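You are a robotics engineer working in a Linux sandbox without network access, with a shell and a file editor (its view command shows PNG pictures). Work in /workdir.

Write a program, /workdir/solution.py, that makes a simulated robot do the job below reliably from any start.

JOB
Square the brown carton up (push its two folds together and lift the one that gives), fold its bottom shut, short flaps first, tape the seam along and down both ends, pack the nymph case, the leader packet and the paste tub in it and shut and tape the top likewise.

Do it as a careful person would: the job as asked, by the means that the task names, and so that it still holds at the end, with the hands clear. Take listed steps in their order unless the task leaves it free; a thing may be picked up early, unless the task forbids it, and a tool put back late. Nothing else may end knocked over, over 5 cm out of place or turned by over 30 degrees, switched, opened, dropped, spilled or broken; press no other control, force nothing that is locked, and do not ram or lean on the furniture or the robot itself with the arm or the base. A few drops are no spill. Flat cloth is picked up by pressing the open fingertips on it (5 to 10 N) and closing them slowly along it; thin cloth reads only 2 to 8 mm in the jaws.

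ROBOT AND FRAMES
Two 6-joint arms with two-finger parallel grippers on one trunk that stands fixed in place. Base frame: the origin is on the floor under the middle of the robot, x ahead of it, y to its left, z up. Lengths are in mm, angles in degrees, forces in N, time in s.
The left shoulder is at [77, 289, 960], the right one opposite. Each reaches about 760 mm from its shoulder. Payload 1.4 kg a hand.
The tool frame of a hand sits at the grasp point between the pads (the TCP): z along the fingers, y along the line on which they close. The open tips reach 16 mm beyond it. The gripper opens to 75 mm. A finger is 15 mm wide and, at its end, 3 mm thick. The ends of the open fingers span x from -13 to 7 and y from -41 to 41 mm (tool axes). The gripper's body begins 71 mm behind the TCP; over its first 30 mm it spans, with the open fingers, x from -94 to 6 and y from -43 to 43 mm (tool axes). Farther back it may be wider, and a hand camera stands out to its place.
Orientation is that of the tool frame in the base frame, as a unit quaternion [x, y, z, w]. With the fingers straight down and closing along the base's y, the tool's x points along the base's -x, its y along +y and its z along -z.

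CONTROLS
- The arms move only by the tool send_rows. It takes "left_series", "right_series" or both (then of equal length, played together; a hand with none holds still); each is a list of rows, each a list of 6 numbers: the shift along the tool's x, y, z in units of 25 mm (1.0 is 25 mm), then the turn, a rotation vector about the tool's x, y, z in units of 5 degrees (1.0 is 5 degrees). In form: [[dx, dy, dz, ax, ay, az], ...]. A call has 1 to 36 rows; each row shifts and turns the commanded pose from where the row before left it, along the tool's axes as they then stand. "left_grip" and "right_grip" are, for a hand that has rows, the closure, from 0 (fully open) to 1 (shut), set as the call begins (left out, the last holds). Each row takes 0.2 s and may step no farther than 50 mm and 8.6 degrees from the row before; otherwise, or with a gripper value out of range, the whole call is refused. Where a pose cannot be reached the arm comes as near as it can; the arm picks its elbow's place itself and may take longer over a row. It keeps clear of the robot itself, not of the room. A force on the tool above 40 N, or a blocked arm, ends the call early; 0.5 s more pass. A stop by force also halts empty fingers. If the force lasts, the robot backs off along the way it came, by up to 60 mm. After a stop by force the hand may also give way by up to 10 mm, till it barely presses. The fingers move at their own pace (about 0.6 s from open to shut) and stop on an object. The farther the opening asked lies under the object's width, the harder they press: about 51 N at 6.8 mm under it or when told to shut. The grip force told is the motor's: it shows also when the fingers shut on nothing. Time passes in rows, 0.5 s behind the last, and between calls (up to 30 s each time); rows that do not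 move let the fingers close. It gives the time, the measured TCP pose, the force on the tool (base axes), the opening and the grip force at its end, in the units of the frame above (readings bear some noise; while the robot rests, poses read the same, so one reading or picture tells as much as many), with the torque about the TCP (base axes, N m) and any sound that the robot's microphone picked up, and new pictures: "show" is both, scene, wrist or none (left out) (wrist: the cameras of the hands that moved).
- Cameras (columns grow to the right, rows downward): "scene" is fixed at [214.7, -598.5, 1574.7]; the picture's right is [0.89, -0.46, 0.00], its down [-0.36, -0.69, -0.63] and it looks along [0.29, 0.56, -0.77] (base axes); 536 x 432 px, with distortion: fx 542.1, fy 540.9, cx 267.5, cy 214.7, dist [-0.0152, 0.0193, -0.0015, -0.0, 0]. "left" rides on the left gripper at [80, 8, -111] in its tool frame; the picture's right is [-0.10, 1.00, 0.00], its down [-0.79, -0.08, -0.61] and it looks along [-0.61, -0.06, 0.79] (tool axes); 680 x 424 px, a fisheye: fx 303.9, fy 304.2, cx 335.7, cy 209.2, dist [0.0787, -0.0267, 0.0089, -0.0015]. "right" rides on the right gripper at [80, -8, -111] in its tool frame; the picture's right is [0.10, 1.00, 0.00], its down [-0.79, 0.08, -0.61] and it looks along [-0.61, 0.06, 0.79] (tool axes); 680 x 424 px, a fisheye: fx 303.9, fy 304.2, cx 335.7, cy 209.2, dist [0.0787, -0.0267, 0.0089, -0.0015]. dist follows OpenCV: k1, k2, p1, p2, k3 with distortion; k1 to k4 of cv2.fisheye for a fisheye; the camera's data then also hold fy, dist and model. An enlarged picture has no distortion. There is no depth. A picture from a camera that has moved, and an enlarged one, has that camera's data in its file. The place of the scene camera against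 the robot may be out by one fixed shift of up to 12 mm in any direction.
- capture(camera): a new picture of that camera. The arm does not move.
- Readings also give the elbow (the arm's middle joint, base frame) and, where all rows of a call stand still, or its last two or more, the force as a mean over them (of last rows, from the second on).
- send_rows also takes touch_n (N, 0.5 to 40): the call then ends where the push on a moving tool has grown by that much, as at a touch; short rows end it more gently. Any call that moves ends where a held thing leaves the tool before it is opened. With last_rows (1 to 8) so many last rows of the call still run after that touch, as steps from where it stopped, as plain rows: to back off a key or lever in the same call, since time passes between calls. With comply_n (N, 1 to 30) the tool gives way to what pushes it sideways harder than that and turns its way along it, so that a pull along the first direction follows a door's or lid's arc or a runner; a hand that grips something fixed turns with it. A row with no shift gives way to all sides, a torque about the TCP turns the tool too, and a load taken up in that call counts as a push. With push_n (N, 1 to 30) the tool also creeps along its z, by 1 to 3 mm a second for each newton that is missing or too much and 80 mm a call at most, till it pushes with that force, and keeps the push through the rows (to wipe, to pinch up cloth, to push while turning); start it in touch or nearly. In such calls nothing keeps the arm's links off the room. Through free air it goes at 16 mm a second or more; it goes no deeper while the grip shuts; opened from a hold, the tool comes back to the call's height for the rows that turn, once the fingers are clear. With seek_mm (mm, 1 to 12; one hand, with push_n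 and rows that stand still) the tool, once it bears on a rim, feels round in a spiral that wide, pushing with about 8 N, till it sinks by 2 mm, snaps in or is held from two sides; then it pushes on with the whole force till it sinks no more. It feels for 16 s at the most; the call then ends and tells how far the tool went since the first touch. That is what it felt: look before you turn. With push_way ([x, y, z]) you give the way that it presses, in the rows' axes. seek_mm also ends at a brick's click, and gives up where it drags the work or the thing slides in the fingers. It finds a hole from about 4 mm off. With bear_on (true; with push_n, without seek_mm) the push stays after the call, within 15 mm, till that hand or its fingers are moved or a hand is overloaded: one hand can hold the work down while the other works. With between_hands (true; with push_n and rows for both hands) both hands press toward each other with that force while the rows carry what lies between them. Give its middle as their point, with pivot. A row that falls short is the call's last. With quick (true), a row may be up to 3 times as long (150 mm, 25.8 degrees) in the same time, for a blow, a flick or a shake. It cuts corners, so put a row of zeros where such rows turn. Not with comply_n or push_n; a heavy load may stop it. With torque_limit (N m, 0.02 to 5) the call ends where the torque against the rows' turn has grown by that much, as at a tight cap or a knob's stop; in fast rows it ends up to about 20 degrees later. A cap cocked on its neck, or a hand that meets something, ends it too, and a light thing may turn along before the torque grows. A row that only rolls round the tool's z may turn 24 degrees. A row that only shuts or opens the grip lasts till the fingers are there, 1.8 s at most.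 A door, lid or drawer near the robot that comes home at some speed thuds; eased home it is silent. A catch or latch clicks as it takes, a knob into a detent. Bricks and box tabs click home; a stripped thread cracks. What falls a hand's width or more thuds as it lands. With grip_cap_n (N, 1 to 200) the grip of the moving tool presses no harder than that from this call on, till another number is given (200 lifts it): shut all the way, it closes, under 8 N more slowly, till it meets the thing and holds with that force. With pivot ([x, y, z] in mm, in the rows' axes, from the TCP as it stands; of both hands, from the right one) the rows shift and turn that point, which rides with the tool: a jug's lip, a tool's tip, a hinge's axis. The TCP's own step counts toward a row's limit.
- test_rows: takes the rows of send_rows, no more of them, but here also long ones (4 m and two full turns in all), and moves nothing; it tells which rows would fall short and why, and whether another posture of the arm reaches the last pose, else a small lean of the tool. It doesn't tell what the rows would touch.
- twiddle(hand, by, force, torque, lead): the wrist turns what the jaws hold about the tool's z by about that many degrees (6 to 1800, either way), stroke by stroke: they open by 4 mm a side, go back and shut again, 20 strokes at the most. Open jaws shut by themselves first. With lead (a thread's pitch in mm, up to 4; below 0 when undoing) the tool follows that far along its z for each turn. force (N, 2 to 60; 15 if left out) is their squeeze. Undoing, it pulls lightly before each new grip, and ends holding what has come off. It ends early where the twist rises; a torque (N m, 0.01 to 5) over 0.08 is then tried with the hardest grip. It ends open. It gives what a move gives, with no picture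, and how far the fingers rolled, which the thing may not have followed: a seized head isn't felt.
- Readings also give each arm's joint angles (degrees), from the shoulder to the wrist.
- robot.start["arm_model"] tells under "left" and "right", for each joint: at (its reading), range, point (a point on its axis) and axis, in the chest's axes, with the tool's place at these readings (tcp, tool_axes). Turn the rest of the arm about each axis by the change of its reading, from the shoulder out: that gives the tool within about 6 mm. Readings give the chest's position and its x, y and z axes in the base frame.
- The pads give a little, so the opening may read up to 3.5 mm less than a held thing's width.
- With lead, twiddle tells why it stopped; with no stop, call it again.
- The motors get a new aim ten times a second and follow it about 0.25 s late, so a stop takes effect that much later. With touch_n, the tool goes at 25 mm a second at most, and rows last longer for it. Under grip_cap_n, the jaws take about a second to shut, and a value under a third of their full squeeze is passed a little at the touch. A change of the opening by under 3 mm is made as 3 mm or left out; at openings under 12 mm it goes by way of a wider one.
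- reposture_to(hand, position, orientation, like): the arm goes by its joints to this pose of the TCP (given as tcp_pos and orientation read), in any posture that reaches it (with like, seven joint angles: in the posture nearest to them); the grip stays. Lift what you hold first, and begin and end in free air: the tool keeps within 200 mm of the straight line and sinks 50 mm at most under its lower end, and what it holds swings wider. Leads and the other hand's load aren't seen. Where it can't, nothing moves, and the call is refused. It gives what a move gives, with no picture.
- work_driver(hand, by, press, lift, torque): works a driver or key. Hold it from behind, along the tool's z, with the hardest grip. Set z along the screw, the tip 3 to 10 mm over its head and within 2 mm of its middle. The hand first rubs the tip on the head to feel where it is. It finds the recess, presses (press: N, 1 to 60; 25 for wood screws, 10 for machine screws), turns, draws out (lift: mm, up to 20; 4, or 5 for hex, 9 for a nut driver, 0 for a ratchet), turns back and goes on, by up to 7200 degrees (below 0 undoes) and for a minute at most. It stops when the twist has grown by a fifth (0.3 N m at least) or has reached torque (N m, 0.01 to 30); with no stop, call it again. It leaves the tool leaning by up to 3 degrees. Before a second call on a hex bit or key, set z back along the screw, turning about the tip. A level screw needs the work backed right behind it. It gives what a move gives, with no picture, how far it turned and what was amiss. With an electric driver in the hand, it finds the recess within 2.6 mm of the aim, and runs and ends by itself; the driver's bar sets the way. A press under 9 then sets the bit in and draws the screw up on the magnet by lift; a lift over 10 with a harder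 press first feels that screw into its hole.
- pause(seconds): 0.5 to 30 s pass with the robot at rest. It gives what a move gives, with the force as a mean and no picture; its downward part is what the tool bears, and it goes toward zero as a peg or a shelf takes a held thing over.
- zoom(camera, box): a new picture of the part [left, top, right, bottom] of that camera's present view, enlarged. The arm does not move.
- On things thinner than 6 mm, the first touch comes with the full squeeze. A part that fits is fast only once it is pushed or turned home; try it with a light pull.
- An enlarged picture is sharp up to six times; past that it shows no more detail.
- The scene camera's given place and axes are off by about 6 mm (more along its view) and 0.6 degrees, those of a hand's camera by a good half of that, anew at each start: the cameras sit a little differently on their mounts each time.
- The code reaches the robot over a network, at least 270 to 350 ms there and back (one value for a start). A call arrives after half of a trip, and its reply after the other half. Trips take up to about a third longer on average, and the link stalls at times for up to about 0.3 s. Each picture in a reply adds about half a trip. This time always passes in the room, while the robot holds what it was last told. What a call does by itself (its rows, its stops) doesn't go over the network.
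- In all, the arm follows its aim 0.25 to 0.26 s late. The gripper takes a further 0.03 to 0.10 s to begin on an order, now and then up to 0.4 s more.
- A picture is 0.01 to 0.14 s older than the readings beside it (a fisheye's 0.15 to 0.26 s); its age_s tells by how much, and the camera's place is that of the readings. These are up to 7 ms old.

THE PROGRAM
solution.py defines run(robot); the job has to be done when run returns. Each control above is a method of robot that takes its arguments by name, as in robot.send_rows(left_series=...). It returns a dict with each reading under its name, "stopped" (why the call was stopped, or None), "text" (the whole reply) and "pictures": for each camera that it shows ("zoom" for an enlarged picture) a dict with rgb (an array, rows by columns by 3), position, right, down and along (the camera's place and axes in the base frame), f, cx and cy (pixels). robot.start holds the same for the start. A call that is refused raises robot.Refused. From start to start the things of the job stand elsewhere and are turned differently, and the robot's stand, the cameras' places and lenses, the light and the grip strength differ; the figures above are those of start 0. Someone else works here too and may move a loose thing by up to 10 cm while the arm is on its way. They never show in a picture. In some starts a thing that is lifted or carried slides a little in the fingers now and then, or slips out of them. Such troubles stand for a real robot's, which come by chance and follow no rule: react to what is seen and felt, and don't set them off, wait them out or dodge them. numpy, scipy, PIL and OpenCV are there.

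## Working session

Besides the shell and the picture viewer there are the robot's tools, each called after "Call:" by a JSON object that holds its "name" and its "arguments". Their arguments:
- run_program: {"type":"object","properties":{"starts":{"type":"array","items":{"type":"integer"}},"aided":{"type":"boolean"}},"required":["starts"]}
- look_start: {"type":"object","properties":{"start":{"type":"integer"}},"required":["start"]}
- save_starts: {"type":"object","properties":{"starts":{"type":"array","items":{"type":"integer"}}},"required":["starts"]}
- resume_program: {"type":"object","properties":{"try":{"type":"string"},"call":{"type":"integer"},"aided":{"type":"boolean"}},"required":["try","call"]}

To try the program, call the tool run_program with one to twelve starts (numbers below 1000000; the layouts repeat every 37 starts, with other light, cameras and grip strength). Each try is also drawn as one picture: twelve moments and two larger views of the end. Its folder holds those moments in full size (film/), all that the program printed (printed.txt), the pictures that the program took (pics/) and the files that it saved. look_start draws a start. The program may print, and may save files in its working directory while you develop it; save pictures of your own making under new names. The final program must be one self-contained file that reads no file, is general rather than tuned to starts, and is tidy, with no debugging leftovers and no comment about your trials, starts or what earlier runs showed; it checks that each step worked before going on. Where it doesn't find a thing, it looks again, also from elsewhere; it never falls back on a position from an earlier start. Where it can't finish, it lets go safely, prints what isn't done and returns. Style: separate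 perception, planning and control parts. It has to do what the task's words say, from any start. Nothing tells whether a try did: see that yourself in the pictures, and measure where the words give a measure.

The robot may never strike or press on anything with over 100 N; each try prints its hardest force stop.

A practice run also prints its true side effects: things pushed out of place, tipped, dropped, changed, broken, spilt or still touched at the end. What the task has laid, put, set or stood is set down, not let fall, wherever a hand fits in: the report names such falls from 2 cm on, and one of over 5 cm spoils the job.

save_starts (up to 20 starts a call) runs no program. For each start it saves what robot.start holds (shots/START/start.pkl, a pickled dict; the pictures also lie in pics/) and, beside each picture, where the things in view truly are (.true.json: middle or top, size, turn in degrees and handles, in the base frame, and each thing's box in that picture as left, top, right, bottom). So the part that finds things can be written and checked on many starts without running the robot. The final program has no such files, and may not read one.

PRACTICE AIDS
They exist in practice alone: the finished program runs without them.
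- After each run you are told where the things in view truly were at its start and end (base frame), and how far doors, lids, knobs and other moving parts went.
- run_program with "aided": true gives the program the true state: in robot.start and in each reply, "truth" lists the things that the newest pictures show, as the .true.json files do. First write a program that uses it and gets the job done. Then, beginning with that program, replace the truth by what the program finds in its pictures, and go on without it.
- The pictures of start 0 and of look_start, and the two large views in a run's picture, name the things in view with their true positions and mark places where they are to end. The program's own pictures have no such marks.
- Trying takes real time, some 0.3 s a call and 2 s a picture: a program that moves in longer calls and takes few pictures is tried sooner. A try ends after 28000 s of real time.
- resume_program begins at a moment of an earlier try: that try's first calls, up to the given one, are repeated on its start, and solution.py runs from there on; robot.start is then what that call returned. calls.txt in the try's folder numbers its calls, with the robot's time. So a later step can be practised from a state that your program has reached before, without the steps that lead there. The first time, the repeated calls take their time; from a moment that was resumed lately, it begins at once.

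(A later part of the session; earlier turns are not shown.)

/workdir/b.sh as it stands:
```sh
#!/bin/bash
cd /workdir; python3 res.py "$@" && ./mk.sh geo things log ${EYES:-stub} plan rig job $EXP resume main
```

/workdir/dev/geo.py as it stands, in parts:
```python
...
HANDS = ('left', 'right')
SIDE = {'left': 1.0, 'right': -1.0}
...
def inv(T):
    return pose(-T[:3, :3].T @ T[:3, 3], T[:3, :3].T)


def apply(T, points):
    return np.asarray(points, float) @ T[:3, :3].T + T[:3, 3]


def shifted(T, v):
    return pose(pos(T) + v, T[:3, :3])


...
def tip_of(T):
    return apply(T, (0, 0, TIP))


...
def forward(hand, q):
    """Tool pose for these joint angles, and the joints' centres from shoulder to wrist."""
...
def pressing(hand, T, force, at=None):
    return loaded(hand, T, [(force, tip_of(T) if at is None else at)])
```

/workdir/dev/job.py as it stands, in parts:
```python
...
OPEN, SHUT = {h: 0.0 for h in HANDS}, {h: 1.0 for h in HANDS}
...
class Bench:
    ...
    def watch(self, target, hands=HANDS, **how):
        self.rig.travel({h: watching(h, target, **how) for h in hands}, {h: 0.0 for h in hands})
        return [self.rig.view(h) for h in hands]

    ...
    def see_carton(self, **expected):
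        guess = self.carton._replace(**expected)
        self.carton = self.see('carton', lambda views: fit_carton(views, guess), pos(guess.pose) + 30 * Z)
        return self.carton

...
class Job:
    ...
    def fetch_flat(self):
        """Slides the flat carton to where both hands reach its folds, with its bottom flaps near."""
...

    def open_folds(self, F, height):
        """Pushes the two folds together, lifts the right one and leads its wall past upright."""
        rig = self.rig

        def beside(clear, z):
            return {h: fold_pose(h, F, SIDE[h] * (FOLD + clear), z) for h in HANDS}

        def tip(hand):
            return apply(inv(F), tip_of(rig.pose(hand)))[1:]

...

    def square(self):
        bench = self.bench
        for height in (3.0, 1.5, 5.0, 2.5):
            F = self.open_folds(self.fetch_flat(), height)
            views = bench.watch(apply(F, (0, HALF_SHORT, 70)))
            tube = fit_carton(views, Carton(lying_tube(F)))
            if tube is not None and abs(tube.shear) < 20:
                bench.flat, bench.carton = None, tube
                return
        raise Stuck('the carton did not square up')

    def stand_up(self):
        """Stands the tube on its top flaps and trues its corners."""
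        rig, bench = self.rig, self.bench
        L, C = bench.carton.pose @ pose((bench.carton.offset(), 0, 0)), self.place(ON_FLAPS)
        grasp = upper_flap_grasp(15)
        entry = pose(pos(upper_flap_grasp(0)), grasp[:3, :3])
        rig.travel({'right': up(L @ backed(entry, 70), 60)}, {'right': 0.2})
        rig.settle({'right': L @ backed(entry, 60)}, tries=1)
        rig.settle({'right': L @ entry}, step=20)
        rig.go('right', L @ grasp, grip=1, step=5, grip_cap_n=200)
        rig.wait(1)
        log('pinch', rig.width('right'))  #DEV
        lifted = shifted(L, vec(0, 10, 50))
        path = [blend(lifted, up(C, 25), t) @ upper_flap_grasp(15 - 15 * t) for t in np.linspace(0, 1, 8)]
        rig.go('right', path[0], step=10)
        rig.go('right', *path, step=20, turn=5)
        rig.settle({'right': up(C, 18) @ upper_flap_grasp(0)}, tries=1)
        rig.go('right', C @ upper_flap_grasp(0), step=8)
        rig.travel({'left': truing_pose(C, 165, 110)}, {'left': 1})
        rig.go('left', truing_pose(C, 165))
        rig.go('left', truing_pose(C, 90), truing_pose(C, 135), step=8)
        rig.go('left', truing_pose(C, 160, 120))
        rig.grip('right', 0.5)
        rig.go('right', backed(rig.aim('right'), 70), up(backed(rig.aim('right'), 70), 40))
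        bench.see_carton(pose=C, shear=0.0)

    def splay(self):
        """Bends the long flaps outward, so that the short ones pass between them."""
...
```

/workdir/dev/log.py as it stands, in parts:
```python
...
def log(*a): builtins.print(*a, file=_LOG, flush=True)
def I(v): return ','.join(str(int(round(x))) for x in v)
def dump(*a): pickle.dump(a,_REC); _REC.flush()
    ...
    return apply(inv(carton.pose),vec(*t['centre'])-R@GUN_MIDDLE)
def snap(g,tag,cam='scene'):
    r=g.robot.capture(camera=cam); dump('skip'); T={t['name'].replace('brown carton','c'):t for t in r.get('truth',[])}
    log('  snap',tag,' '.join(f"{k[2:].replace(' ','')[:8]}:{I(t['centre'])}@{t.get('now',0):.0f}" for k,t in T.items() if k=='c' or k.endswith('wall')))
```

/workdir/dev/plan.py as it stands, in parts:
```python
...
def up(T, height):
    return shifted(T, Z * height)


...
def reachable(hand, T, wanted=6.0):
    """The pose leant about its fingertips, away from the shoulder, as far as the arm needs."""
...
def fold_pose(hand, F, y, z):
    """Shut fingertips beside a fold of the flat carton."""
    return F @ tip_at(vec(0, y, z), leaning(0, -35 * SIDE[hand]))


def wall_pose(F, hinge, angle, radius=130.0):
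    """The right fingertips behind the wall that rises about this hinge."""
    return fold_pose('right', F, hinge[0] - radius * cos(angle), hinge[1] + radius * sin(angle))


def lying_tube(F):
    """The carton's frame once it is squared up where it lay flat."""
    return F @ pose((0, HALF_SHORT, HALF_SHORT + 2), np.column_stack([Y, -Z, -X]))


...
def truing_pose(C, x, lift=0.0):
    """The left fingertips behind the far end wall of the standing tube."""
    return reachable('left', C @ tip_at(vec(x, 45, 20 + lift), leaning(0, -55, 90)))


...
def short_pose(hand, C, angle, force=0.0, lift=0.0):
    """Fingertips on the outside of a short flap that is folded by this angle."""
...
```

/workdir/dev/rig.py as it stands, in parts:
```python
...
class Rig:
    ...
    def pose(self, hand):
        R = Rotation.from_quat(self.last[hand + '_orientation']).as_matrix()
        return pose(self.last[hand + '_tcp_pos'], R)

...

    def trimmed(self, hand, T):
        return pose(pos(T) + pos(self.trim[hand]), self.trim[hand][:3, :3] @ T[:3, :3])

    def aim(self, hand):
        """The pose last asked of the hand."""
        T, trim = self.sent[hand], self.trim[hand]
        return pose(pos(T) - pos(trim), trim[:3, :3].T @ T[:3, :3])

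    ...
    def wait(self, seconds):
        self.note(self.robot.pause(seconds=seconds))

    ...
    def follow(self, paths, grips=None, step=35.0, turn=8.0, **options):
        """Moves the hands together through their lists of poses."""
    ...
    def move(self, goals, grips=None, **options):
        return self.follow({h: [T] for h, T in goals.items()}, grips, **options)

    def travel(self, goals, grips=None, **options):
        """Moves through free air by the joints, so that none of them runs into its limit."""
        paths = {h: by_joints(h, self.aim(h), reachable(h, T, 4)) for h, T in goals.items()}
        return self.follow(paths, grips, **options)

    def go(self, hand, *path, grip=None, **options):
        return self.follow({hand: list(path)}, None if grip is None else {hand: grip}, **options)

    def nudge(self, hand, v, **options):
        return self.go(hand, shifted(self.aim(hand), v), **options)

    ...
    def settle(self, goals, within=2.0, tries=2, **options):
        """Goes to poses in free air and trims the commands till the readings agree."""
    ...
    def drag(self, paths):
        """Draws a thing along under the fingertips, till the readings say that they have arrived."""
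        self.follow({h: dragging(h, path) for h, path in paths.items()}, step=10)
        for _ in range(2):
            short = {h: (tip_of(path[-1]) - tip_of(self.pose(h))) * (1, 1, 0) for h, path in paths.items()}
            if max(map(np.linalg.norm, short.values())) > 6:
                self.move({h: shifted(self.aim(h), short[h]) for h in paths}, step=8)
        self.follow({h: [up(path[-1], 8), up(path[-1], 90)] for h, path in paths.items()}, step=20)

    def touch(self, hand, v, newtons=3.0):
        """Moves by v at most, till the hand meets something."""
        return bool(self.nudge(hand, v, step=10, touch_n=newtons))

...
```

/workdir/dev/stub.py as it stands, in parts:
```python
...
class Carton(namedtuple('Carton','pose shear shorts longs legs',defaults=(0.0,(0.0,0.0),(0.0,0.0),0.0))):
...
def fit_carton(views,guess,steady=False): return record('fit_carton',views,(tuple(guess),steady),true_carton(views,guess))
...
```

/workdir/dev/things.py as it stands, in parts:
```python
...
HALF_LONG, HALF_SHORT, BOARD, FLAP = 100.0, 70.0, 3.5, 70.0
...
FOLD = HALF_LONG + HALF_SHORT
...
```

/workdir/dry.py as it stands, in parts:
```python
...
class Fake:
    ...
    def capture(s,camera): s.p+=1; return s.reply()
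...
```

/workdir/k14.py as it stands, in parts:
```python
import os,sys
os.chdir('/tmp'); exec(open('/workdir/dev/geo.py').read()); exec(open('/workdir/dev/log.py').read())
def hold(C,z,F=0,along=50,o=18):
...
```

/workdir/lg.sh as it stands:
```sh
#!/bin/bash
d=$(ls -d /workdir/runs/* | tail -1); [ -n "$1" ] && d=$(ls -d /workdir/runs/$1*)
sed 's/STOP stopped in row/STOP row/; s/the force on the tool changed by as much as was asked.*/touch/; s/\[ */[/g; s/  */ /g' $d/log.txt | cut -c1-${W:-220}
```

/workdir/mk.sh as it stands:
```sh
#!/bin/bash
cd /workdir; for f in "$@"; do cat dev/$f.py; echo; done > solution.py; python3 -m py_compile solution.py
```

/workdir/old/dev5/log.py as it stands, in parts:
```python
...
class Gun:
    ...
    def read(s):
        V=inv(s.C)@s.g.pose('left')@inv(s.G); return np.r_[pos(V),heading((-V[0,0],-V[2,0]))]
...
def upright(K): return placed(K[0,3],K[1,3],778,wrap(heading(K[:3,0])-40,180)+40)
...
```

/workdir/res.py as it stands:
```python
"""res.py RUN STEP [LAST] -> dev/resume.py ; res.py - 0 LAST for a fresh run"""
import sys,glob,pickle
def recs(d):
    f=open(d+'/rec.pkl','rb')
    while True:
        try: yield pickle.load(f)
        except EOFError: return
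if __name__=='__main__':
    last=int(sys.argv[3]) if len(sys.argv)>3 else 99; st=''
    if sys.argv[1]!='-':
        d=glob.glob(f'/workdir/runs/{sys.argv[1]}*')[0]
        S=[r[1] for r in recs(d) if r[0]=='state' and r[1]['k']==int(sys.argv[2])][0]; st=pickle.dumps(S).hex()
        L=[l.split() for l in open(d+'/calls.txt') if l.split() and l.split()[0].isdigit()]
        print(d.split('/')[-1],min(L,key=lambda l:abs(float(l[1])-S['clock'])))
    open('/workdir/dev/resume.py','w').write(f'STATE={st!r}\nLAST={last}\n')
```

```bash
cd /workdir
python3 - <<'E'
s=open('dev/job.py').read()
a=s.index("    def open_folds(self"); b=s.index("    def square(self)")
s=s[:a]+'''    def meet_folds(self, F, height):
        """Brings the left fingertips to the foot of their fold and the right ones to the middle of theirs."""
        rig = self.rig

        def beside(clear, z):
            return {h: fold_pose(h, F, SIDE[h] * (FOLD + clear), z[h]) for h in HANDS}

        rig.travel(beside(16, dict(left=90, right=90)), SHUT)
        rig.settle(beside(16, dict(left=18, right=18)), tries=1)
        level = {}
        for h, lift in (('left', 2.0), ('right', height)):
            rig.touch(h, -35 * Z)
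            level[h] = min(rig.tip(h, F)[2], 6) + lift
            rig.nudge(h, 14 * Z)
        rig.move(beside(12, {h: level[h] + 2 for h in HANDS}), step=8)
        for inward in (4, 4, 12):
            steps = {h: Z * (level[h] - rig.tip(h, F)[2]) - inward * SIDE[h] * F[:3, 1] for h in HANDS}
            rig.move({h: shifted(rig.aim(h), steps[h]) for h in HANDS}, step=4)
        return {h: apply(inv(F), tip_of(rig.aim(h)))[1:] + (5 * SIDE[h], 0) for h in HANDS}

    def open_folds(self, F, height):
        """Pushes the two folds together, lifts the right one and leads its wall past upright."""
        rig, tips = self.rig, self.meet_folds(F, height)
        hinge = tips['right'] + (2 * HALF_SHORT, -4)

        def squeeze(hand, force, lift=0.0):
            push = -SIDE[hand] * force * F[:3, 1] - Z * (hand == 'left')
            return pressing(hand, fold_pose(hand, F, *tips[hand] + (0, lift * (hand == 'right'))), push)

        def span():
            return np.linalg.norm(rig.tip('left', F) - rig.tip('right', F))

        rig.follow({h: [squeeze(h, *p) for p in ((5, 0), (12, 0), (18, 5), (20, 24))] for h in HANDS}, step=4, turn=2)
        held, opened = span(), False
        if held > 2 * FOLD - 35:
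            rig.move({'left': squeeze('left', 12), 'right': squeeze('right', 16, 45)}, step=4, turn=2)
            log('folds', round(held), round(span()))  #DEV
            rig.move({'left': squeeze('left', 4), 'right': wall_pose(F, hinge, 45)}, step=4, turn=2)
            rig.go('right', wall_pose(F, hinge, 54), wall_pose(F, hinge, 62), step=8)
            opened = span() < held - 20
            log('folds', round(held), round(span()))  #DEV
        if opened:
            for _ in range(3):
                rig.go('right', *[wall_pose(F, hinge, a) for a in np.linspace(65, 118, 11)])
                snap(rig, 'max')  #DEV
                rig.go('right', *[wall_pose(F, hinge, a) for a in np.linspace(110, 50, 6)])
                snap(rig, 'rest')  #DEV
        elif held > 2 * FOLD - 35:
            rig.follow({h: [squeeze(h, 10, 24), squeeze(h, 3, 3)] for h in HANDS}, step=8, turn=3)
        clear = {h: up(shifted(rig.aim(h), 22 * SIDE[h] * F[:3, 1]), 12) for h in HANDS}
        rig.move(clear, step=12)
        rig.move({h: reachable(h, fold_pose(h, F, SIDE[h] * (FOLD + 25), 190)) for h in HANDS})
        return opened

'''+s[b:]
s=s.replace('''        for height in (3.0, 1.5, 5.0, 2.5):
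            F = self.open_folds(self.fetch_flat(), height)
            views = bench.watch(apply(F, (0, HALF_SHORT, 70)))
            tube = fit_carton(views, Carton(lying_tube(F)))
            if tube is not None and abs(tube.shear) < 20:
                bench.flat, bench.carton = None, tube
                return
''','''        for height in (6.5, 8.0, 5.0, 7.0, 9.5, 6.0, 3.5):
            F = self.fetch_flat()
            if self.open_folds(F, height):
                bench.flat, bench.carton = None, Carton(lying_tube(F))
                bench.see_carton()
                return
''')
open('dev/job.py','w').write(s)
s=open('dev/rig.py').read()
s=s.replace('''    def trimmed(self''','''    def tip(self, hand, T):
        """Where the fingertips are in the frame T."""
        return apply(inv(T), tip_of(self.pose(hand)))

    def trimmed(self''')
open('dev/rig.py','w').write(s)
s=open('dev/plan.py').read()
s=s.replace("return F @ pose((0, HALF_SHORT, HALF_SHORT + 2)","return F @ pose((0, 35, HALF_SHORT + 2)")
open('dev/plan.py','w').write(s)
E
./b.sh 057 1 99
```

```text
057_start10 ['73', '123.7', 's', 'pause']
```

Call:
{"name": "resume_program", "arguments": {"try": "057_start10", "call": 73, "aided": true}}

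```text
start 10: the program ran to its end; ended at 387 s after 139 calls; force stops 2, the hardest at 44 N; side effects: none; picture: runs/064_start10/film.png
truly, at the start (base frame, mm): nymph case middle [603.0, -208.0, 743.0], turned 153.0 degrees; brown carton inside top [395.0, 180.0, 803.0], turned -90.0 degrees; leader packet middle [381.0, -120.0, 744.0], turned 108.0 degrees; paste tub middle [294.0, -128.0, 746.0], turned -130.0 degrees; brown carton left bottom flap middle [358.0, 210.0, 738.0], turned to 0.0 degrees (shut 90.0, open 0.0); brown carton front bottom flap middle [354.0, 180.0, 732.0], turned to 0.0 degrees (shut 90.0, open 0.0); brown carton left wall middle [435.0, 210.0, 738.0], turned to 2.0 degrees (shut 90.0, open 0.0); brown carton back bottom flap middle [354.0, 40.0, 741.0], turned to 0.0 degrees (shut 90.0, open 0.0); brown carton back wall middle [435.0, 40.0, 741.0], turned to 178.0 degrees (shut 90.0, open 0.0); brown carton left top flap middle [512.0, 210.0, 738.0], turned to 0.0 degrees (shut 90.0, open 0.0); brown carton front top flap middle [516.0, 180.0, 732.0], turned to 0.0 degrees (shut 90.0, open 0.0); red tape gun middle [454.0, 415.0, 759.0], turned 0.0 degrees; brown carton back top flap middle [516.0, 40.0, 741.0], turned to 0.0 degrees (shut 90.0, open 0.0); scrap tray middle [460.0, -355.0, 741.0], turned -87.0 degrees; carton leaflet middle [699.0, 110.0, 863.0], turned -90.0 degrees
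truly, at the end (base frame, mm): brown carton middle [324.0, 39.0, 846.0], turned -4.0 degrees; nymph case middle [362.0, -377.0, 743.0], turned 89.0 degrees; brown carton inside top [329.0, 110.0, 886.0], turned -4.0 degrees; leader packet middle [477.0, -218.0, 744.0], turned 85.0 degrees; paste tub middle [362.0, -240.0, 746.0], turned -153.0 degrees; brown carton front bottom flap middle [324.0, 40.0, 928.0], turned to 1.2 degrees (shut 90.0, open 0.0); brown carton left bottom flap middle [269.0, 101.0, 924.0], turned to 0.6 degrees (shut 90.0, open 0.0); brown carton back bottom flap middle [416.0, 148.0, 927.0], turned to 0.5 degrees (shut 90.0, open 0.0); brown carton left wall middle [269.0, 101.0, 846.0], turned to 52.4 degrees (shut 90.0, open 0.0); brown carton right bottom flap middle [471.0, 86.0, 924.0], turned to 1.2 degrees (shut 90.0, open 0.0); brown carton back wall middle [416.0, 148.0, 846.0], turned to 127.6 degrees (shut 90.0, open 0.0); brown carton right wall middle [472.0, 86.0, 846.0], turned to 52.4 degrees (shut 90.0, open 0.0); brown carton front top flap middle [324.0, 37.0, 765.0], turned to -2.8 degrees (shut 90.0, open 0.0); brown carton left top flap middle [269.0, 100.0, 769.0], turned to 0.7 degrees (shut 90.0, open 0.0); brown carton back top flap middle [416.0, 143.0, 765.0], turned to 7.2 degrees (shut 90.0, open 0.0); brown carton right top flap middle [474.0, 83.0, 769.0], turned to -5.1 degrees (shut 90.0, open 0.0)
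truly, parts that move: brown carton left bottom flap turns from 90 (shut) to 0 (open) degrees: 0 at the start, 0 to 12.1 on the way, 0.6 at the end; brown carton front bottom flap turns from 90 (shut) to 0 (open) degrees: 0 at the start, -10.9 to 1.2 on the way, 1.2 at the end; brown carton left wall turns from 90 (shut) to 0 (open) degrees: 2 at the start, 2 to 135 on the way, 52.4 at the end; brown carton back bottom flap turns from 90 (shut) to 0 (open) degrees: 0 at the start, -12.7 to 1.4 on the way, 0.5 at the end; brown carton back wall turns from 90 (shut) to 0 (open) degrees: 178 at the start, 45 to 178 on the way, 127.6 at the end; brown carton left top flap turns from 90 (shut) to 0 (open) degrees: 0 at the start, 0 to 3.5 on the way, 0.7 at the end; brown carton front top flap turns from 90 (shut) to 0 (open) degrees: 0 at the start, -12.5 to 1.5 on the way, -2.8 at the end; brown carton back top flap turns from 90 (shut) to 0 (open) degrees: 0 at the start, -0.8 to 18.5 on the way, 7.2 at the end
failed shut and tape the bottom
```

```bash
cd /workdir; W=150 ./lg.sh | grep -v "^#" | head -90
```

```text
== 1 square the carton up
 > find_flat 435,110,730 yaw0
 > find_flat 426,57,730 yaw-2
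folds 322 320
folds 322 297
 snap max :426,97,745@0 leftwall:437,240,814@135 rightwal:422,39,790@135 backwall:432,182,859@45
 snap rest :427,82,732@0 rightwal:417,-33,802@79 leftwall:435,170,803@79 backwall:425,56,873@101
 snap max :423,92,743@0 leftwall:437,236,810@135 rightwal:417,36,789@135 backwall:431,179,856@45
 snap rest :426,98,732@0 leftwall:434,193,804@85 rightwal:416,-10,803@85 backwall:424,85,875@95
 snap max :422,92,743@0 leftwall:435,236,809@135 rightwal:417,35,789@135 backwall:430,179,855@45
 snap rest :424,96,732@0 leftwall:433,195,804@88 rightwal:415,-8,804@88 backwall:424,90,875@92
 > fit_carton 424,93,804 yaw85 sh2 S0,0 L0,0
== 2 stand it bottom up
pinch 2.5
 > fit_carton 367,42,846 yaw36 sh6 S1,0 L1,-1
== 3 lay the tape gun ready
 > find_gun 596,364,759 yaw0
 > find_gun 596,364,759 yaw0
 > find_gun 471,279,759 yaw-60
== 4 shut and tape the bottom
 > fit_carton 371,38,846 yaw35 sh6 S1,0 L-2,-2
 > fit_carton 385,51,846 yaw91 sh39 S1,1 L0,1
 > fit_carton 382,72,846 yaw92 sh33 S1,1 L1,1
 > fit_carton 370,94,846 yaw176 sh38 S1,1 L1,0
 > fit_carton 370,94,846 yaw176 sh38 S1,1 L1,0
 > fit_carton 370,94,846 yaw176 sh38 S1,1 L1,0
!! Traceback (most recent call last):
 File "solution.py", line 1327, in run
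 try: step()
 ~~~~^^
 File "solution.py", line 1253, in close_end
 self.fold_shorts()
 ~~~~~~~~~~~~~~~~^^
 File "solution.py", line 1228, in fold_shorts
 raise Stuck('the short flaps do not stay down')
<run_path>.Stuck: the short flaps do not stay down
```

```bash
cd /workdir; W=175 ./lg.sh | awk '/== 2/{p=1} /== 3/{p=0} p' | grep -v " watch "; W=175 ./lg.sh | awk '/== 4/{p=1} p' | grep -v " watch " | head -16; W=175 ./lg.sh | grep STOP
```

```text
== 2 stand it bottom up
#208 stand_up r 284,25,928 d-2,2,-16 r-2,2,1 F0,0,1 w60 m21 
#209 stand_up r 294,26,871 d1,-4,-12 r-2,1,-1 F0,0,2 w60 m3 
#210 stand_up r 294,31,886 d1,2,3 r1,-1,0 F1,1,-2 w60 m2 
#212 stand_up r 337,72,882 d0,4,10 r3,-1,0 F0,-1,2 w60 m8 
#213 stand_up r 338,70,871 d1,2,-1 r0,0,0 F0,2,-2 w60 m11 
#214 stand_up r 337,69,869 d-1,1,-2 r0,0,0 F0,0,-3 w60 m12 
#215 stand_up r 342,69,892 d3,1,10 r0,-3,0 F1,1,-1 w2 m14 
pinch 2.5
#219 stand_up r 338,79,930 d0,1,-2 r-1,0,0 F1,0,-3 w2 m27 
#225 stand_up r 393,-27,954 d1,-1,-1 r-2,-1,1 F-3,-2,-2 w2 m62 
#226 stand_up r 389,-30,946 d-2,-3,-2 r-3,1,0 F0,0,1 w2 m61 
#227 stand_up r 390,-27,943 d-1,-1,-5 r-1,0,0 F2,2,0 w2 m60 
#228 stand_up r 392,-26,931 d0,0,1 r0,0,0 F0,-1,1 w2 m57 
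#231 stand_up l 472,195,978 d0,3,-7 r1,1,0 F0,0,1 w0 m49 
#232 stand_up l 471,191,868 d-1,0,-7 r0,1,0 F0,0,1 w0 m49 
#236 stand_up l 454,172,871 d5,-1,-4 r0,-1,1 F-1,0,0 w0 m44 
#238 stand_up l 479,187,991 d11,-1,-4 r0,-2,1 F0,0,-2 w0 m49 
#239 stand_up r 393,-26,930 d1,1,0 r1,0,0 F-1,0,1 w38 m57 
#241 stand_up r 357,-49,1022 d5,7,3 r2,-2,0 F0,0,-1 w38 m60 
 > fit_carton 367,42,846 yaw36 sh6 S1,0 L1,-1
== 4 shut and tape the bottom
#279 splay l 297,66,1006 d-1,2,-4 r1,0,-1 F2,-1,1 w0 m36 r 364,-31,1010 d0,1,0 r1,-1,0 F-2,0,1 w0 m25 
#280 splay l 297,66,993 d-1,2,-2 r1,0,0 F1,0,0 w0 m40 r 364,-31,995 d-1,2,0 r0,0,0 F1,-1,1 w0 m28 
#281 splay l 299,65,993 d1,0,-3 r0,0,0 F-1,1,-1 w0 m40 
#283 splay l 299,66,955 d1,2,-1 r0,0,0 F0,-1,1 w0 m46 r 363,-30,956 d-2,2,1 r1,0,0 F0,0,3 w0 m37 
#285 splay l 292,81,961 d13,-10,5 r-3,-2,1 F3,-4,1 w0 m48 r 380,-48,959 d-3,11,4 r3,1,-1 F-6,2,-1 w0 m34 
#286 splay l 299,67,960 d5,-2,0 r-1,-1,0 F-1,1,-2 w0 m47 r 368,-33,959 d-1,4,-1 r1,0,0 F3,0,1 w0 m36 
#288 splay l 303,63,1020 d8,-7,0 r-1,-2,0 F2,0,0 w0 m34 r 375,-28,1022 d7,9,2 r3,-2,0 F-3,-2,-1 w0 m22 
 > fit_carton 371,38,846 yaw35 sh6 S1,0 L-2,-2
#295 fold_shorts l 477,120,1000 d5,2,1 r1,-1,0 F-3,1,-2 w0 m12 r 257,-41,994 d-2,0,-3 r0,1,1 F2,1,1 w0 m50 
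#297 fold_shorts l 473,120,936 d1,1,-2 r1,0,0 F3,-1,1 w0 m28 r 259,-41,935 d-1,1,0 r0,0,0 F0,0,2 w0 m38 
#298 fold_shorts l 473,119,936 d1,1,-2 r0,0,0 F4,0,0 w0 m28 
#304 fold_shorts l 444,82,887 d3,-11,20 r-4,-1,1 F-4,4,32 w0 m50 r 322,-9,878 d32,14,18 r4,-9,-4 F2,-8,18 w0 m60 
#323 fold_shorts l 434,84,936 d8,-2,2 r-1,-2,1 F-3,0,-1 w0 m36 r 308,-3,931 d3,6,0 r2,0,0 F1,1,0 w0 m47 
#325 fold_shorts l 435,82,1006 d9,-3,2 r-1,-2,1 F-4,0,-1 w0 m19 r 310,1,1002 d4,10,1 r2,-1,0 F1,0,-1 w0 m60 
 > fit_carton 385,51,846 yaw91 sh39 S1,1 L0,1
#343 watch l 389,-3,1039 d3,-2,5 r-1,-1,0 F-6,6,2 w74 m44 r 461,-29,1047 d3,3,0 r2,-1,0 F4,-8,-3 w74 m28 !STOP row 12 (right hand): the force on the tool passed its limit at 4
#355 fold_shorts l 374,140,884 d2,-6,0 r-2,-1,0 F-1,1,0 w0 m57 r 396,4,884 d13,-1,-1 r1,-2,-2 F-2,-3,1 w0 m48 !STOP row 24 (left hand): the force on the tool passed its limit 
#365 splay l 372,157,1032 d2,-6,0 r-2,-1,0 F-1,0,1 w0 m23 r 392,14,1055 d13,-1,-1 r1,-2,-2 F0,-1,0 w0 m13 !STOP row 1 (left hand): the arm was blocked (hand on the other arm);
#367 splay l 372,155,1030 d2,-6,0 r-2,-1,0 F0,0,0 w0 m23 r 390,10,1054 d13,-1,-1 r1,-2,-2 F0,0,0 w0 m12 !STOP row 1 (left hand): the arm was blocked (hand on the other arm); t
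#368 splay l 372,155,1030 d2,-6,0 r-2,-1,0 F0,1,-1 w0 m23 r 390,9,1054 d13,-1,-1 r1,-2,-2 F0,-1,-1 w0 m12 !STOP row 1 (left hand): the arm was blocked (hand on the other arm);
#369 splay l 372,155,1030 d2,-6,0 r-2,-1,0 F-1,0,0 w0 m23 r 391,9,1054 d13,-1,-1 r1,-2,-2 F0,-1,1 w0 m12 !STOP row 1 (left hand): the arm was blocked (hand on the other arm); 
```

```bash
cd /workdir; grep -n "^def run" -A32 runs/025*/solution.py | cut -c1-200; grep -v "^#" runs/025*/log.txt | cut -c1-120 | head -30
```

```text
357:def run(robot):
358-    g=Rig(robot)
359-    T=snap(g)
360-    G=pose((-30,-68,84),frame(vec(1,0,-1),vec(-1,0,-1)))
361-    C=g.pose('right')@inv(G); C=placed(*pos(C)[:2],846,heading(C[:3,0])); log(pos(C),heading(C[:3,0]))
362-    def P(s,up=0): return C@tip_at(vec(s,45,20+up),leanR(0,-55,90))
363-    g.go('left',P(165,100),P(165),grip=1)
364-    for s in (108,90,70,55):
365-        g.go('left',P(s),step=8); snap(g,s)
366-        g.go('left',P(135),step=10); snap(g,'out')
367-    g.go('left',P(150,100))
368-    g.nudge('right',vec(0,0,25),step=10); snap(g,'lift'); g.nudge('right',vec(15,0,0),step=10);g.nudge('right',vec(-15,0,0),step=10); snap(g,'shake')
369-    g.nudge('right',vec(0,0,-25),step=10); snap(g,'down')
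370-    g.grip('right',0.5); g.go('right',g.aim['right']@pose((0,0,-120))); g.move(PARK); snap(g)
371-
   T  walls 78/78/102 | b l/r/f/b -0/-0/1/-2 | t l/r/f/b 1/-0/1/-1 | c=389,119,848 y-143 t89
[405.5  44.4 846. ] 38.402421721775774
   T 108 walls 102/102/78 | b l/r/f/b 1/-0/1/-2 | t l/r/f/b 1/-0/-/-1 | c=350,83,848 y-145 t89
   T out walls 91/91/89 | b l/r/f/b 0/-0/1/-0 | t l/r/f/b 1/-0/-/-1 | c=369,102,852 y-145 t91
   T 90 walls 109/109/71 | b l/r/f/b 1/-0/1/-2 | t l/r/f/b 1/-0/-/-1 | c=336,71,849 y-144 t89
   T out walls 91/91/89 | b l/r/f/b -0/-0/1/-0 | t l/r/f/b 1/-0/-/-1 | c=370,102,852 y-145 t91
   T 70 walls 116/116/64 | b l/r/f/b 0/-0/0/-3 | t l/r/f/b 1/-0/-/-1 | c=323,57,849 y-143 t89
   T out walls 90/90/90 | b l/r/f/b -0/-0/0/-1 | t l/r/f/b 1/-0/-/-1 | c=370,102,850 y-145 t90
   T 55 walls 122/122/58 | b l/r/f/b 0/-0/-1/-3 | t l/r/f/b 1/-0/-/-1 | c=315,45,848 y-142 t89 | gun=454,415,759 y0 t0
   T out walls 90/90/90 | b l/r/f/b -0/-0/0/-1 | t l/r/f/b 1/-0/-/-1 | c=371,102,849 y-145 t90
   T lift walls 90/90/90 | b l/r/f/b -0/-0/0/-2 | t l/r/f/b 1/-0/0/-1 | c=371,107,871 y-144 t90
   T shake walls 90/90/90 | b l/r/f/b -0/-0/0/-2 | t l/r/f/b 1/-0/0/-1 | c=367,107,873 y-143 t90
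   T down walls 90/90/90 | b l/r/f/b -0/-0/0/-2 | t l/r/f/b 1/-0/0/-1 | c=364,106,851 y-143 t90
   T  walls 90/90/90 | b l/r/f/b -0/-0/0/-1 | t l/r/f/b -/-0/-/-1 | c=363,105,846 y-144 t90 | gun=454,415,759 y0 t0
```

```bash
cd /workdir; cp dev/job.py /tmp/job_keep.py; python3 - <<'E'
s=open('dev/job.py').read()
s=s.replace("""        rig.go('left', truing_pose(C, 90), truing_pose(C, 135), step=8)
""","""        snap(rig,'before')
        for x in (90,70,50,50):
            rig.go('left', truing_pose(C, x), step=8); snap(rig,x)
            rig.go('left', truing_pose(C, 135), step=8); snap(rig,'out')
""")
s=s.replace("""        bench.see_carton(pose=C, shear=0.0)
""","""        bench.see_carton(pose=C, shear=0.0)
        rig.wait(30); bench.see_carton()
""")
open('dev/job.py','w').write(s)
E
./b.sh 064 2 3; cp /tmp/job_keep.py dev/job.py
```

```text
064_start10 ['119', '204.1', 's', 'pause']
```

Call:
{"name": "resume_program", "arguments": {"try": "064_start10", "call": 119, "aided": true}}

```text
start 10: the program ran to its end; ended at 304 s after 43 calls; force stops 0; side effects: none; picture: runs/065_start10/film.png
truly, at the start (base frame, mm): nymph case middle [603.0, -208.0, 743.0], turned 153.0 degrees; brown carton inside top [395.0, 180.0, 803.0], turned -90.0 degrees; leader packet middle [381.0, -120.0, 744.0], turned 108.0 degrees; paste tub middle [294.0, -128.0, 746.0], turned -130.0 degrees; brown carton left bottom flap middle [358.0, 210.0, 738.0], turned to 0.0 degrees (shut 90.0, open 0.0); brown carton front bottom flap middle [354.0, 180.0, 732.0], turned to 0.0 degrees (shut 90.0, open 0.0); brown carton left wall middle [435.0, 210.0, 738.0], turned to 2.0 degrees (shut 90.0, open 0.0); brown carton back bottom flap middle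 [354.0, 40.0, 741.0], turned to 0.0 degrees (shut 90.0, open 0.0); brown carton back wall middle [435.0, 40.0, 741.0], turned to 178.0 degrees (shut 90.0, open 0.0); brown carton left top flap middle [512.0, 210.0, 738.0], turned to 0.0 degrees (shut 90.0, open 0.0); brown carton front top flap middle [516.0, 180.0, 732.0], turned to 0.0 degrees (shut 90.0, open 0.0); red tape gun middle [454.0, 415.0, 759.0], turned 0.0 degrees; brown carton back top flap middle [516.0, 40.0, 741.0], turned to 0.0 degrees (shut 90.0, open 0.0); scrap tray middle [460.0, -355.0, 741.0], turned -87.0 degrees; carton leaflet middle [699.0, 110.0, 863.0], turned -90.0 degrees
truly, at the end (base frame, mm): brown carton middle [331.0, 103.0, 846.0], turned -144.0 degrees; nymph case middle [362.0, -377.0, 743.0], turned 89.0 degrees; brown carton inside top [373.0, 45.0, 886.0], turned -144.0 degrees; leader packet middle [477.0, -218.0, 744.0], turned 85.0 degrees; paste tub middle [362.0, -240.0, 746.0], turned -153.0 degrees; brown carton right bottom flap middle [285.0, -18.0, 924.0], turned to 0.2 degrees (shut 90.0, open 0.0); brown carton front bottom flap middle [331.0, 103.0, 928.0], turned to 0.1 degrees (shut 90.0, open 0.0); brown carton back bottom flap middle [405.0, -21.0, 928.0], turned to -1.3 degrees (shut 90.0, open 0.0); brown carton left bottom flap middle [451.0, 100.0, 924.0], turned to 0.4 degrees (shut 90.0, open 0.0); brown carton right wall middle [285.0, -18.0, 846.0], turned to 84.9 degrees (shut 90.0, open 0.0); brown carton back wall middle [405.0, -21.0, 846.0], turned to 95.1 degrees (shut 90.0, open 0.0); brown carton left wall middle [451.0, 100.0, 846.0], turned to 84.9 degrees (shut 90.0, open 0.0); brown carton right top flap middle [285.0, -18.0,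 769.0], turned to 0.0 degrees (shut 90.0, open 0.0); brown carton front top flap middle [332.0, 102.0, 765.0], turned to 1.4 degrees (shut 90.0, open 0.0); brown carton back top flap middle [404.0, -20.0, 765.0], turned to 0.5 degrees (shut 90.0, open 0.0); brown carton left top flap middle [450.0, 100.0, 769.0], turned to 1.2 degrees (shut 90.0, open 0.0)
truly, parts that move: brown carton left bottom flap turns from 90 (shut) to 0 (open) degrees: 0 at the start, 0 to 2.1 on the way, 0.4 at the end; brown carton front bottom flap turns from 90 (shut) to 0 (open) degrees: 0 at the start, 0 to 1.2 on the way, 0.1 at the end; brown carton left wall turns from 90 (shut) to 0 (open) degrees: 2 at the start, 2 to 135 on the way, 84.9 at the end; brown carton back bottom flap turns from 90 (shut) to 0 (open) degrees: 0 at the start, -12.6 to 1.2 on the way, -1.3 at the end; brown carton back wall turns from 90 (shut) to 0 (open) degrees: 178 at the start, 45 to 178 on the way, 95.1 at the end; brown carton left top flap turns from 90 (shut) to 0 (open) degrees: 0 at the start, 0 to 3.5 on the way, 1.2 at the end; brown carton front top flap turns from 90 (shut) to 0 (open) degrees: 0 at the start, 0 to 1.9 on the way, 1.4 at the end; brown carton back top flap turns from 90 (shut) to 0 (open) degrees: 0 at the start, -0.8 to 1.8 on the way, 0.5 at the end
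```

```bash
cd /workdir; W=150 ./lg.sh | awk '/pinch/{p=1} p' | grep -v " watch " | tail -n +7
```

```text
#232 stand_up l 472,194,978 d-1,3,-8 r1,1,0 F0,-1,2 w0 m49 
#234 stand_up l 471,191,869 d-2,-1,-6 r0,1,0 F0,1,2 w0 m49 
 snap before :352,116,849@0 backwall:402,-18,849@106 leftwall:460,108,847@74 rightwal:294,-10,851@74
#237 stand_up l 414,146,868 d2,0,-7 r0,0,0 F2,1,0 w0 m36 
 snap 90 :306,83,852@0 leftwall:439,90,848@98 backwall:405,-21,848@82 rightwal:272,-28,852@98
#240 stand_up l 454,173,871 d6,0,-5 r0,-1,1 F-3,0,0 w0 m44 
 snap out :333,105,851@0 backwall:404,-20,848@96 leftwall:452,101,847@84 rightwal:285,-16,852@84
#243 stand_up l 399,134,866 d3,-1,-9 r0,0,0 F2,1,0 w0 m33 
 snap 70 :289,67,849@0 leftwall:429,84,847@108 backwall:404,-19,848@72 rightwal:264,-36,851@108
#246 stand_up l 453,173,871 d5,-1,-4 r0,-1,1 F-2,-2,0 w0 m44 
 snap out :324,100,848@0 backwall:404,-19,848@92 leftwall:447,100,846@88 rightwal:281,-19,850@88
#250 stand_up l 384,122,868 d3,0,-7 r0,0,0 F3,0,-1 w0 m30 
 snap 50 :280,54,848@0 leftwall:423,78,846@114 backwall:403,-19,848@66 rightwal:260,-43,850@114
#253 stand_up l 454,172,872 d5,-2,-4 r0,-1,1 F-3,-1,0 w0 m44 
 snap out :333,103,849@0 backwall:405,-21,848@95 leftwall:453,100,847@85 rightwal:286,-17,850@85
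#257 stand_up l 384,122,868 d4,0,-7 r0,0,0 F4,-1,-1 w0 m30 
 snap 50 :281,54,848@0 leftwall:424,78,846@114 backwall:404,-19,848@66 rightwal:260,-42,850@114
#260 stand_up l 454,173,871 d6,0,-4 r0,-1,1 F-2,0,1 w0 m44 
 snap out :333,104,849@0 backwall:405,-20,848@95 leftwall:453,100,847@85 rightwal:286,-17,850@85
#263 stand_up l 480,188,993 d11,0,-2 r0,-2,1 F0,0,-2 w0 m49 
#264 stand_up r 393,-25,931 d1,2,1 r1,-1,0 F-1,-1,0 w38 m57 
#266 stand_up r 358,-47,1023 d6,9,4 r2,-2,0 F0,-1,-2 w38 m59 
 > fit_carton 368,41,846 yaw36 sh5 S0,0 L0,-1
 > fit_carton 368,41,846 yaw36 sh5 S0,0 L0,-1
== done
```

```bash
cd /workdir; grep -n "^def run" -A14 runs/052*/solution.py | cut -c1-220; grep -n "^def doshorts" -A22 runs/052*/solution.py | cut -c1-220;  grep -n "^def pushflap" -A10 runs/052*/solution.py | cut -c1-220; cut -c1-170 runs/051*/log.txt | tail -32
```

```text
477:def run(robot):
478-    g=resumed(robot); h='right'
479-    C=upright(carton_true(g,'up'))
480-    g.move({k:up(short(C,k,55),70) for k in HANDS})
481-    f=lambda a,F=0,lift=0,inw=0: rampflap(h,C,-Y,a,F,-35,0,lift,inward=inw)
482-    g.travel({'left':PARK['left'],h:f(0,0,35,-12)})
483-    g.settle({h:f(0,0,22,-12)},tries=1)
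484-    for a,F in ((5,3),(12,6),(20,8),(30,10),(45,10),(60,10),(75,10),(90,10)):
485-        if g.go(h,f(a,F,0,5),step=8): return
486-        carton_true(g,a)
487-    robot.pause(seconds=5)
488-    g.go(h,f(70),f(45),f(45,0,40),f(0,0,60))
489-    C=upright(carton_true(g,'up'))
490-    f=lambda a,F=0,lift=0,inw=0: rampflap(h,C,Y,a,F,35,30,lift,second=True,inward=inw)
491-    g.travel({h:f(0,0,60)})
253:def pushflap(h,C,out,half,hz,a,r,along,R,F):
254-    n=C[:3,:3]@(out*cos(a)+Z*sin(a))
255-    return pressing(h,tipflap(C,out,half,hz,a,r,along,R),-F*n)
256-up=lambda T,d=70: shifted(T,vec(0,0,d))
257-def ramp(C,out,slope,o,z,along=0,roll=0,skew=0):
258-    """tip corner at out*o, z; the sloping finger side rises inward by slope"""
259-    d=unit(-out+Z*math.tan(math.radians(slope))+X*math.tan(math.radians(skew)))
260-    R=rot(d,roll)@frame(d,Z)@frame(vec(-cos(39),0,-sin(39)),-Z).T
261-    return C@pose(out*o+Z*z+X*along-R@vec(-10,0,16),R)
262-def rampflap(h,C,out,a,F=0,roll=0,along=0,lift=0,skew=0,half=70,hz=46,second=False,inward=0):
263-    eo,ez=half-70*sin(a)+3.5*cos(a),hz+70*cos(a)+3.5*sin(a)
#2 t575 l 325,47,929 d-4,3,-4 r0,1,0 F0,0,0 w0 m40 r 399,-45,930 d-1,-5,4 r-1,0,-1 F1,0,2 w0 m33  
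#3 t577 l 326,47,888 d-3,3,-4 r0,0,1 F-1,0,1 w0 m42 r 398,-43,889 d-2,-4,6 r0,0,0 F0,-1,1 w0 m41  
#4 t579 l 315,62,894 d7,-7,2 r-3,-2,2 F4,-4,-1 w0 m43 r 415,-60,891 d-6,3,7 r1,2,-1 F-5,2,-1 w0 m37  
  K splayed 399,27,778 ydir 131 ytilt 1 roll -180 w 91 b -/91/-/90 t 1/-0/-10/-10
#5 t580 l 324,48,894 d-1,-1,-2 r-1,0,1 F-1,2,0 w0 m42 r 402,-47,890 d-2,-3,3 r0,1,0 F5,1,1 w0 m40  
#6 t582 l 329,45,953 d4,-3,-3 r-2,-1,1 F0,0,-1 w0 m42 r 409,-43,949 d5,0,2 r1,-1,0 F2,0,-1 w0 m27  
  K splay rest 398,27,778 ydir 131 ytilt 0 roll 180 w 91 b 90/91/-/90 t 1/-0/-2/-2
#7 t586 l 492,118,927 d1,2,-5 r0,0,2 F-3,1,-1 w0 m28 r 290,-66,930 d-4,-4,1 r-1,1,1 F1,2,1 w0 m38  
#8 t588 l 486,119,865 d-6,4,-5 r0,1,1 F0,-1,1 w0 m41 r 290,-67,869 d-4,-4,2 r-1,1,0 F0,-1,2 w0 m28  
#9 t591 l 459,96,867 d18,12,-6 r2,-5,0 F8,5,3 w0 m42 r 323,-41,875 d-9,-11,-5 r-2,2,0 F-6,-4,2 w0 m38  
  K 30 396,24,778 ydir 133 ytilt 0 roll -180 w 91 b 90/91/90/90 t 23/17/-2/-2
#10 t595 l 442,78,806 d-8,-3,-2 r-2,2,0 F-2,0,4 w0 m59 r 344,-23,813 d14,10,11 r3,-4,0 F0,0,3 w0 m60  
  K max 396,24,778 ydir 133 ytilt 0 roll 180 w 91 b 90/91/-/90 t 133/132/-2/-2
#11 t598 l 448,80,857 d0,1,-9 r0,0,1 F0,-1,-1 w0 m49 r 338,-25,867 d2,0,4 r0,0,0 F2,1,-1 w0 m40  
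  K rest 396,24,778 ydir 133 ytilt 0 roll 180 w 91 b 90/91/-/90 t 71/70/-2/-2
#12 t601 l 440,79,805 d-9,-2,-3 r-2,2,0 F-4,0,4 w0 m59 r 343,-24,813 d13,9,10 r3,-4,0 F1,1,4 w0 m60  
  K max 395,24,778 ydir 133 ytilt 0 roll -180 w 91 b 90/91/-/90 t 135/133/-2/-1
#13 t604 l 449,80,858 d1,1,-8 r0,0,1 F0,1,-1 w0 m49 r 339,-26,867 d2,0,4 r0,0,0 F2,1,-1 w0 m40  
  K rest 395,24,778 ydir 133 ytilt 0 roll 180 w 91 b 90/91/-/90 t 76/75/-2/-1
#14 t608 l 440,80,805 d-9,-2,-3 r-2,2,0 F-5,1,3 w0 m59 r 343,-24,813 d13,9,10 r2,-3,0 F0,0,3 w0 m60  
  K max 396,24,778 ydir 133 ytilt 0 roll -180 w 91 b 90/91/-/90 t 136/133/-2/-1
#15 t611 l 449,80,858 d1,1,-8 r0,0,1 F0,0,-2 w0 m49 r 339,-25,867 d3,1,4 r0,0,0 F2,2,-1 w0 m40  
  K rest 396,24,778 ydir 132 ytilt 0 roll 180 w 91 b 90/91/-/90 t 78/77/-2/-1
#16 t615 l 440,80,805 d-10,-1,-3 r-2,2,0 F-4,0,3 w0 m59 r 343,-24,812 d13,8,10 r3,-4,0 F1,1,3 w0 m60  
  K max 397,24,778 ydir 132 ytilt 0 roll -180 w 91 b 90/91/-/90 t 137/132/-2/-1
#17 t618 l 450,81,858 d1,2,-8 r0,0,1 F0,0,-2 w0 m49 r 338,-26,866 d1,-1,3 r0,0,0 F2,2,1 w0 m40  
  K rest 398,24,778 ydir 132 ytilt 0 roll 180 w 91 b 90/91/-/90 t 80/78/-2/-1
#18 t621 l 441,81,805 d-9,-1,-3 r-2,2,0 F-4,0,3 w0 m59 r 344,-24,812 d14,9,10 r3,-3,0 F1,0,2 w0 m60  
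  K max 398,24,778 ydir 132 ytilt 0 roll 180 w 91 b 90/91/-/90 t 137/132/-2/-1
#19 t640 l 450,81,858 d1,2,-8 r0,0,1 F-1,-1,-2 w0 m49 r 340,-26,867 d3,0,4 r0,0,0 F1,2,0 w0 m40  
  K rest 398,24,777 ydir 132 ytilt 0 roll 180 w 91 b 90/91/-/90 t 83/80/-1/-1
  K later 398,24,777 ydir 132 ytilt 0 roll 180 w 91 b 90/91/-/90 t 83/80/-1/-1
```

```bash
cd /workdir; python3 - <<'E'
s=open('dev/job.py').read()
s=s.replace("""            for _ in range(3):
                rig.go('right', *[wall_pose(F, hinge, a) for a in np.linspace(65, 118, 11)])
                snap(rig, 'max')  #DEV
""","""            for _ in range(2):
                rig.go('right', *[wall_pose(F, hinge, a) for a in np.linspace(65, 118, 11)])
                rig.wait(30)
                snap(rig, 'max')  #DEV
""")
s=s.replace("""        rig.go('left', truing_pose(C, 90), truing_pose(C, 135), step=8)
""","""        snap(rig,'before')  #DEV
        rig.go('left', truing_pose(C, 75), step=8)
        rig.go('left', truing_pose(C, 140), step=4)
        snap(rig,'after')  #DEV
""")
open('dev/job.py','w').write(s)
s=open('dev/log.py').read()
s=s[:s.index('def snap')]+'''def snap(g,tag,cam='scene'):
    r=g.robot.capture(camera=cam); dump('skip'); T={t['name'].replace('brown carton','c'):t for t in r.get('truth',[])}
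    f=lambda n: '%.0f'%T[n]['now'] if n in T else '-'
    log('  snap',tag,'w',f('c left wall'),f('c right wall'),*[e[0]+' '+'/'.join(f(f'c {n} {e} flap') for n in ('left','right','front','back')) for e in ('bottom','top')],*[I(T[k]['centre']) for k in ('c left wall','c right wall') if k in T])
'''
open('dev/log.py','w').write(s)
E
cat > dev/exp.py <<'E'
def experiment(job):
    rig,bench=job.rig,job.bench
    job.square(); job.stand_up(); job.splay()
    rig.wait(0.5); log('MARK',rig.last['clock'])
    C = bench.carton.pose
    rig.travel({h: short_pose(h, C, -25, lift=62) for h in HANDS}, SHUT)
    rig.settle({h: short_pose(h, C, -25) for h in HANDS}, tries=1, step=15)
    for a in (0,15,30,45,60,80,100,120,135,145,155):
        if rig.move({h: short_pose(h, C, a, min(5.5, a / 4) if a < 80 else 4) for h in HANDS}, step=8): break
        snap(rig,a)
    rig.wait(30); snap(rig,'held')
    rig.follow({h: [short_pose(h, C, a) for a in (130, 105, 80, 55)] for h in HANDS}, step=15)
    rig.move({h: short_pose(h, C, 55, lift=70) for h in HANDS}, step=20)
    snap(rig,'rest')
E
EXP=exp ./b.sh 057 1 2
```

```text
057_start10 ['73', '123.7', 's', 'pause']
```

Call:
{"name": "resume_program", "arguments": {"try": "057_start10", "call": 73, "aided": true}}

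```text
start 10: the program ran to its end; ended at 401 s after 115 calls; force stops 1, the hardest at 43 N; side effects: swap carton right bottom is still touched; swap carton front bottom is still touched; picture: runs/066_start10/film.png
truly, at the start (base frame, mm): nymph case middle [603.0, -208.0, 743.0], turned 153.0 degrees; brown carton inside top [395.0, 180.0, 803.0], turned -90.0 degrees; leader packet middle [381.0, -120.0, 744.0], turned 108.0 degrees; paste tub middle [294.0, -128.0, 746.0], turned -130.0 degrees; brown carton left bottom flap middle [358.0, 210.0, 738.0], turned to 0.0 degrees (shut 90.0, open 0.0); brown carton front bottom flap middle [354.0, 180.0, 732.0], turned to 0.0 degrees (shut 90.0, open 0.0); brown carton left wall middle [435.0, 210.0, 738.0], turned to 2.0 degrees (shut 90.0, open 0.0); brown carton back bottom flap middle [354.0, 40.0, 741.0], turned to 0.0 degrees (shut 90.0, open 0.0); brown carton back wall middle [435.0, 40.0, 741.0], turned to 178.0 degrees (shut 90.0, open 0.0); brown carton left top flap middle [512.0, 210.0, 738.0], turned to 0.0 degrees (shut 90.0, open 0.0); brown carton front top flap middle [516.0, 180.0, 732.0], turned to 0.0 degrees (shut 90.0, open 0.0); red tape gun middle [454.0, 415.0, 759.0], turned 0.0 degrees; brown carton back top flap middle [516.0, 40.0, 741.0], turned to 0.0 degrees (shut 90.0, open 0.0); scrap tray middle [460.0, -355.0, 741.0], turned -87.0 degrees; carton leaflet middle [699.0, 110.0, 863.0], turned -90.0 degrees
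truly, at the end (base frame, mm): brown carton middle [338.0, 90.0, 869.0], turned -119.0 degrees; nymph case middle [362.0, -377.0, 743.0], turned 89.0 degrees; brown carton inside top [407.0, 52.0, 894.0], turned -119.0 degrees; leader packet middle [477.0, -218.0, 744.0], turned 85.0 degrees; paste tub middle [362.0, -240.0, 746.0], turned -153.0 degrees; brown carton right bottom flap middle [346.0, -60.0, 934.0], turned to 7.6 degrees (shut 90.0, open 0.0); brown carton left bottom flap middle [434.0, 107.0, 930.0], turned to 17.6 degrees (shut 90.0, open 0.0); brown carton front bottom flap middle [350.0, 85.0, 949.0], turned to -6.2 degrees (shut 90.0, open 0.0); brown carton right wall middle [328.0, -57.0, 859.0], turned to 64.0 degrees (shut 90.0, open 0.0); brown carton back bottom flap middle [434.0, -33.0, 924.0], turned to -1.4 degrees (shut 90.0, open 0.0); brown carton left wall middle [429.0, 120.0, 854.0], turned to 64.0 degrees (shut 90.0, open 0.0); brown carton back wall middle [419.0, -27.0, 844.0], turned to 116.0 degrees (shut 90.0, open 0.0); brown carton right top flap middle [313.0, -51.0, 784.0], turned to -1.4 degrees (shut 90.0, open 0.0); brown carton front top flap middle [320.0, 98.0, 790.0], turned to -5.5 degrees (shut 90.0, open 0.0); brown carton back top flap middle [400.0, -18.0, 766.0], turned to 7.2 degrees (shut 90.0, open 0.0); brown carton left top flap middle [414.0, 126.0, 779.0], turned to 0.7 degrees (shut 90.0, open 0.0)
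truly, parts that move: brown carton left bottom flap turns from 90 (shut) to 0 (open) degrees: 0 at the start, 0 to 41.1 on the way, 17.6 at the end; brown carton front bottom flap turns from 90 (shut) to 0 (open) degrees: 0 at the start, -17.6 to 1.1 on the way, -6.2 at the end; brown carton left wall turns from 90 (shut) to 0 (open) degrees: 2 at the start, 2 to 135 on the way, 64 at the end; brown carton back bottom flap turns from 90 (shut) to 0 (open) degrees: 0 at the start, -13 to 1.4 on the way, -1.4 at the end; brown carton back wall turns from 90 (shut) to 0 (open) degrees: 178 at the start, 45 to 178 on the way, 116 at the end; brown carton left top flap turns from 90 (shut) to 0 (open) degrees: 0 at the start, 0 to 3.1 on the way, 0.7 at the end; brown carton front top flap turns from 90 (shut) to 0 (open) degrees: 0 at the start, -18.3 to 1.5 on the way, -5.5 at the end; brown carton back top flap turns from 90 (shut) to 0 (open) degrees: 0 at the start, -0.5 to 20 on the way, 7.2 at the end
```

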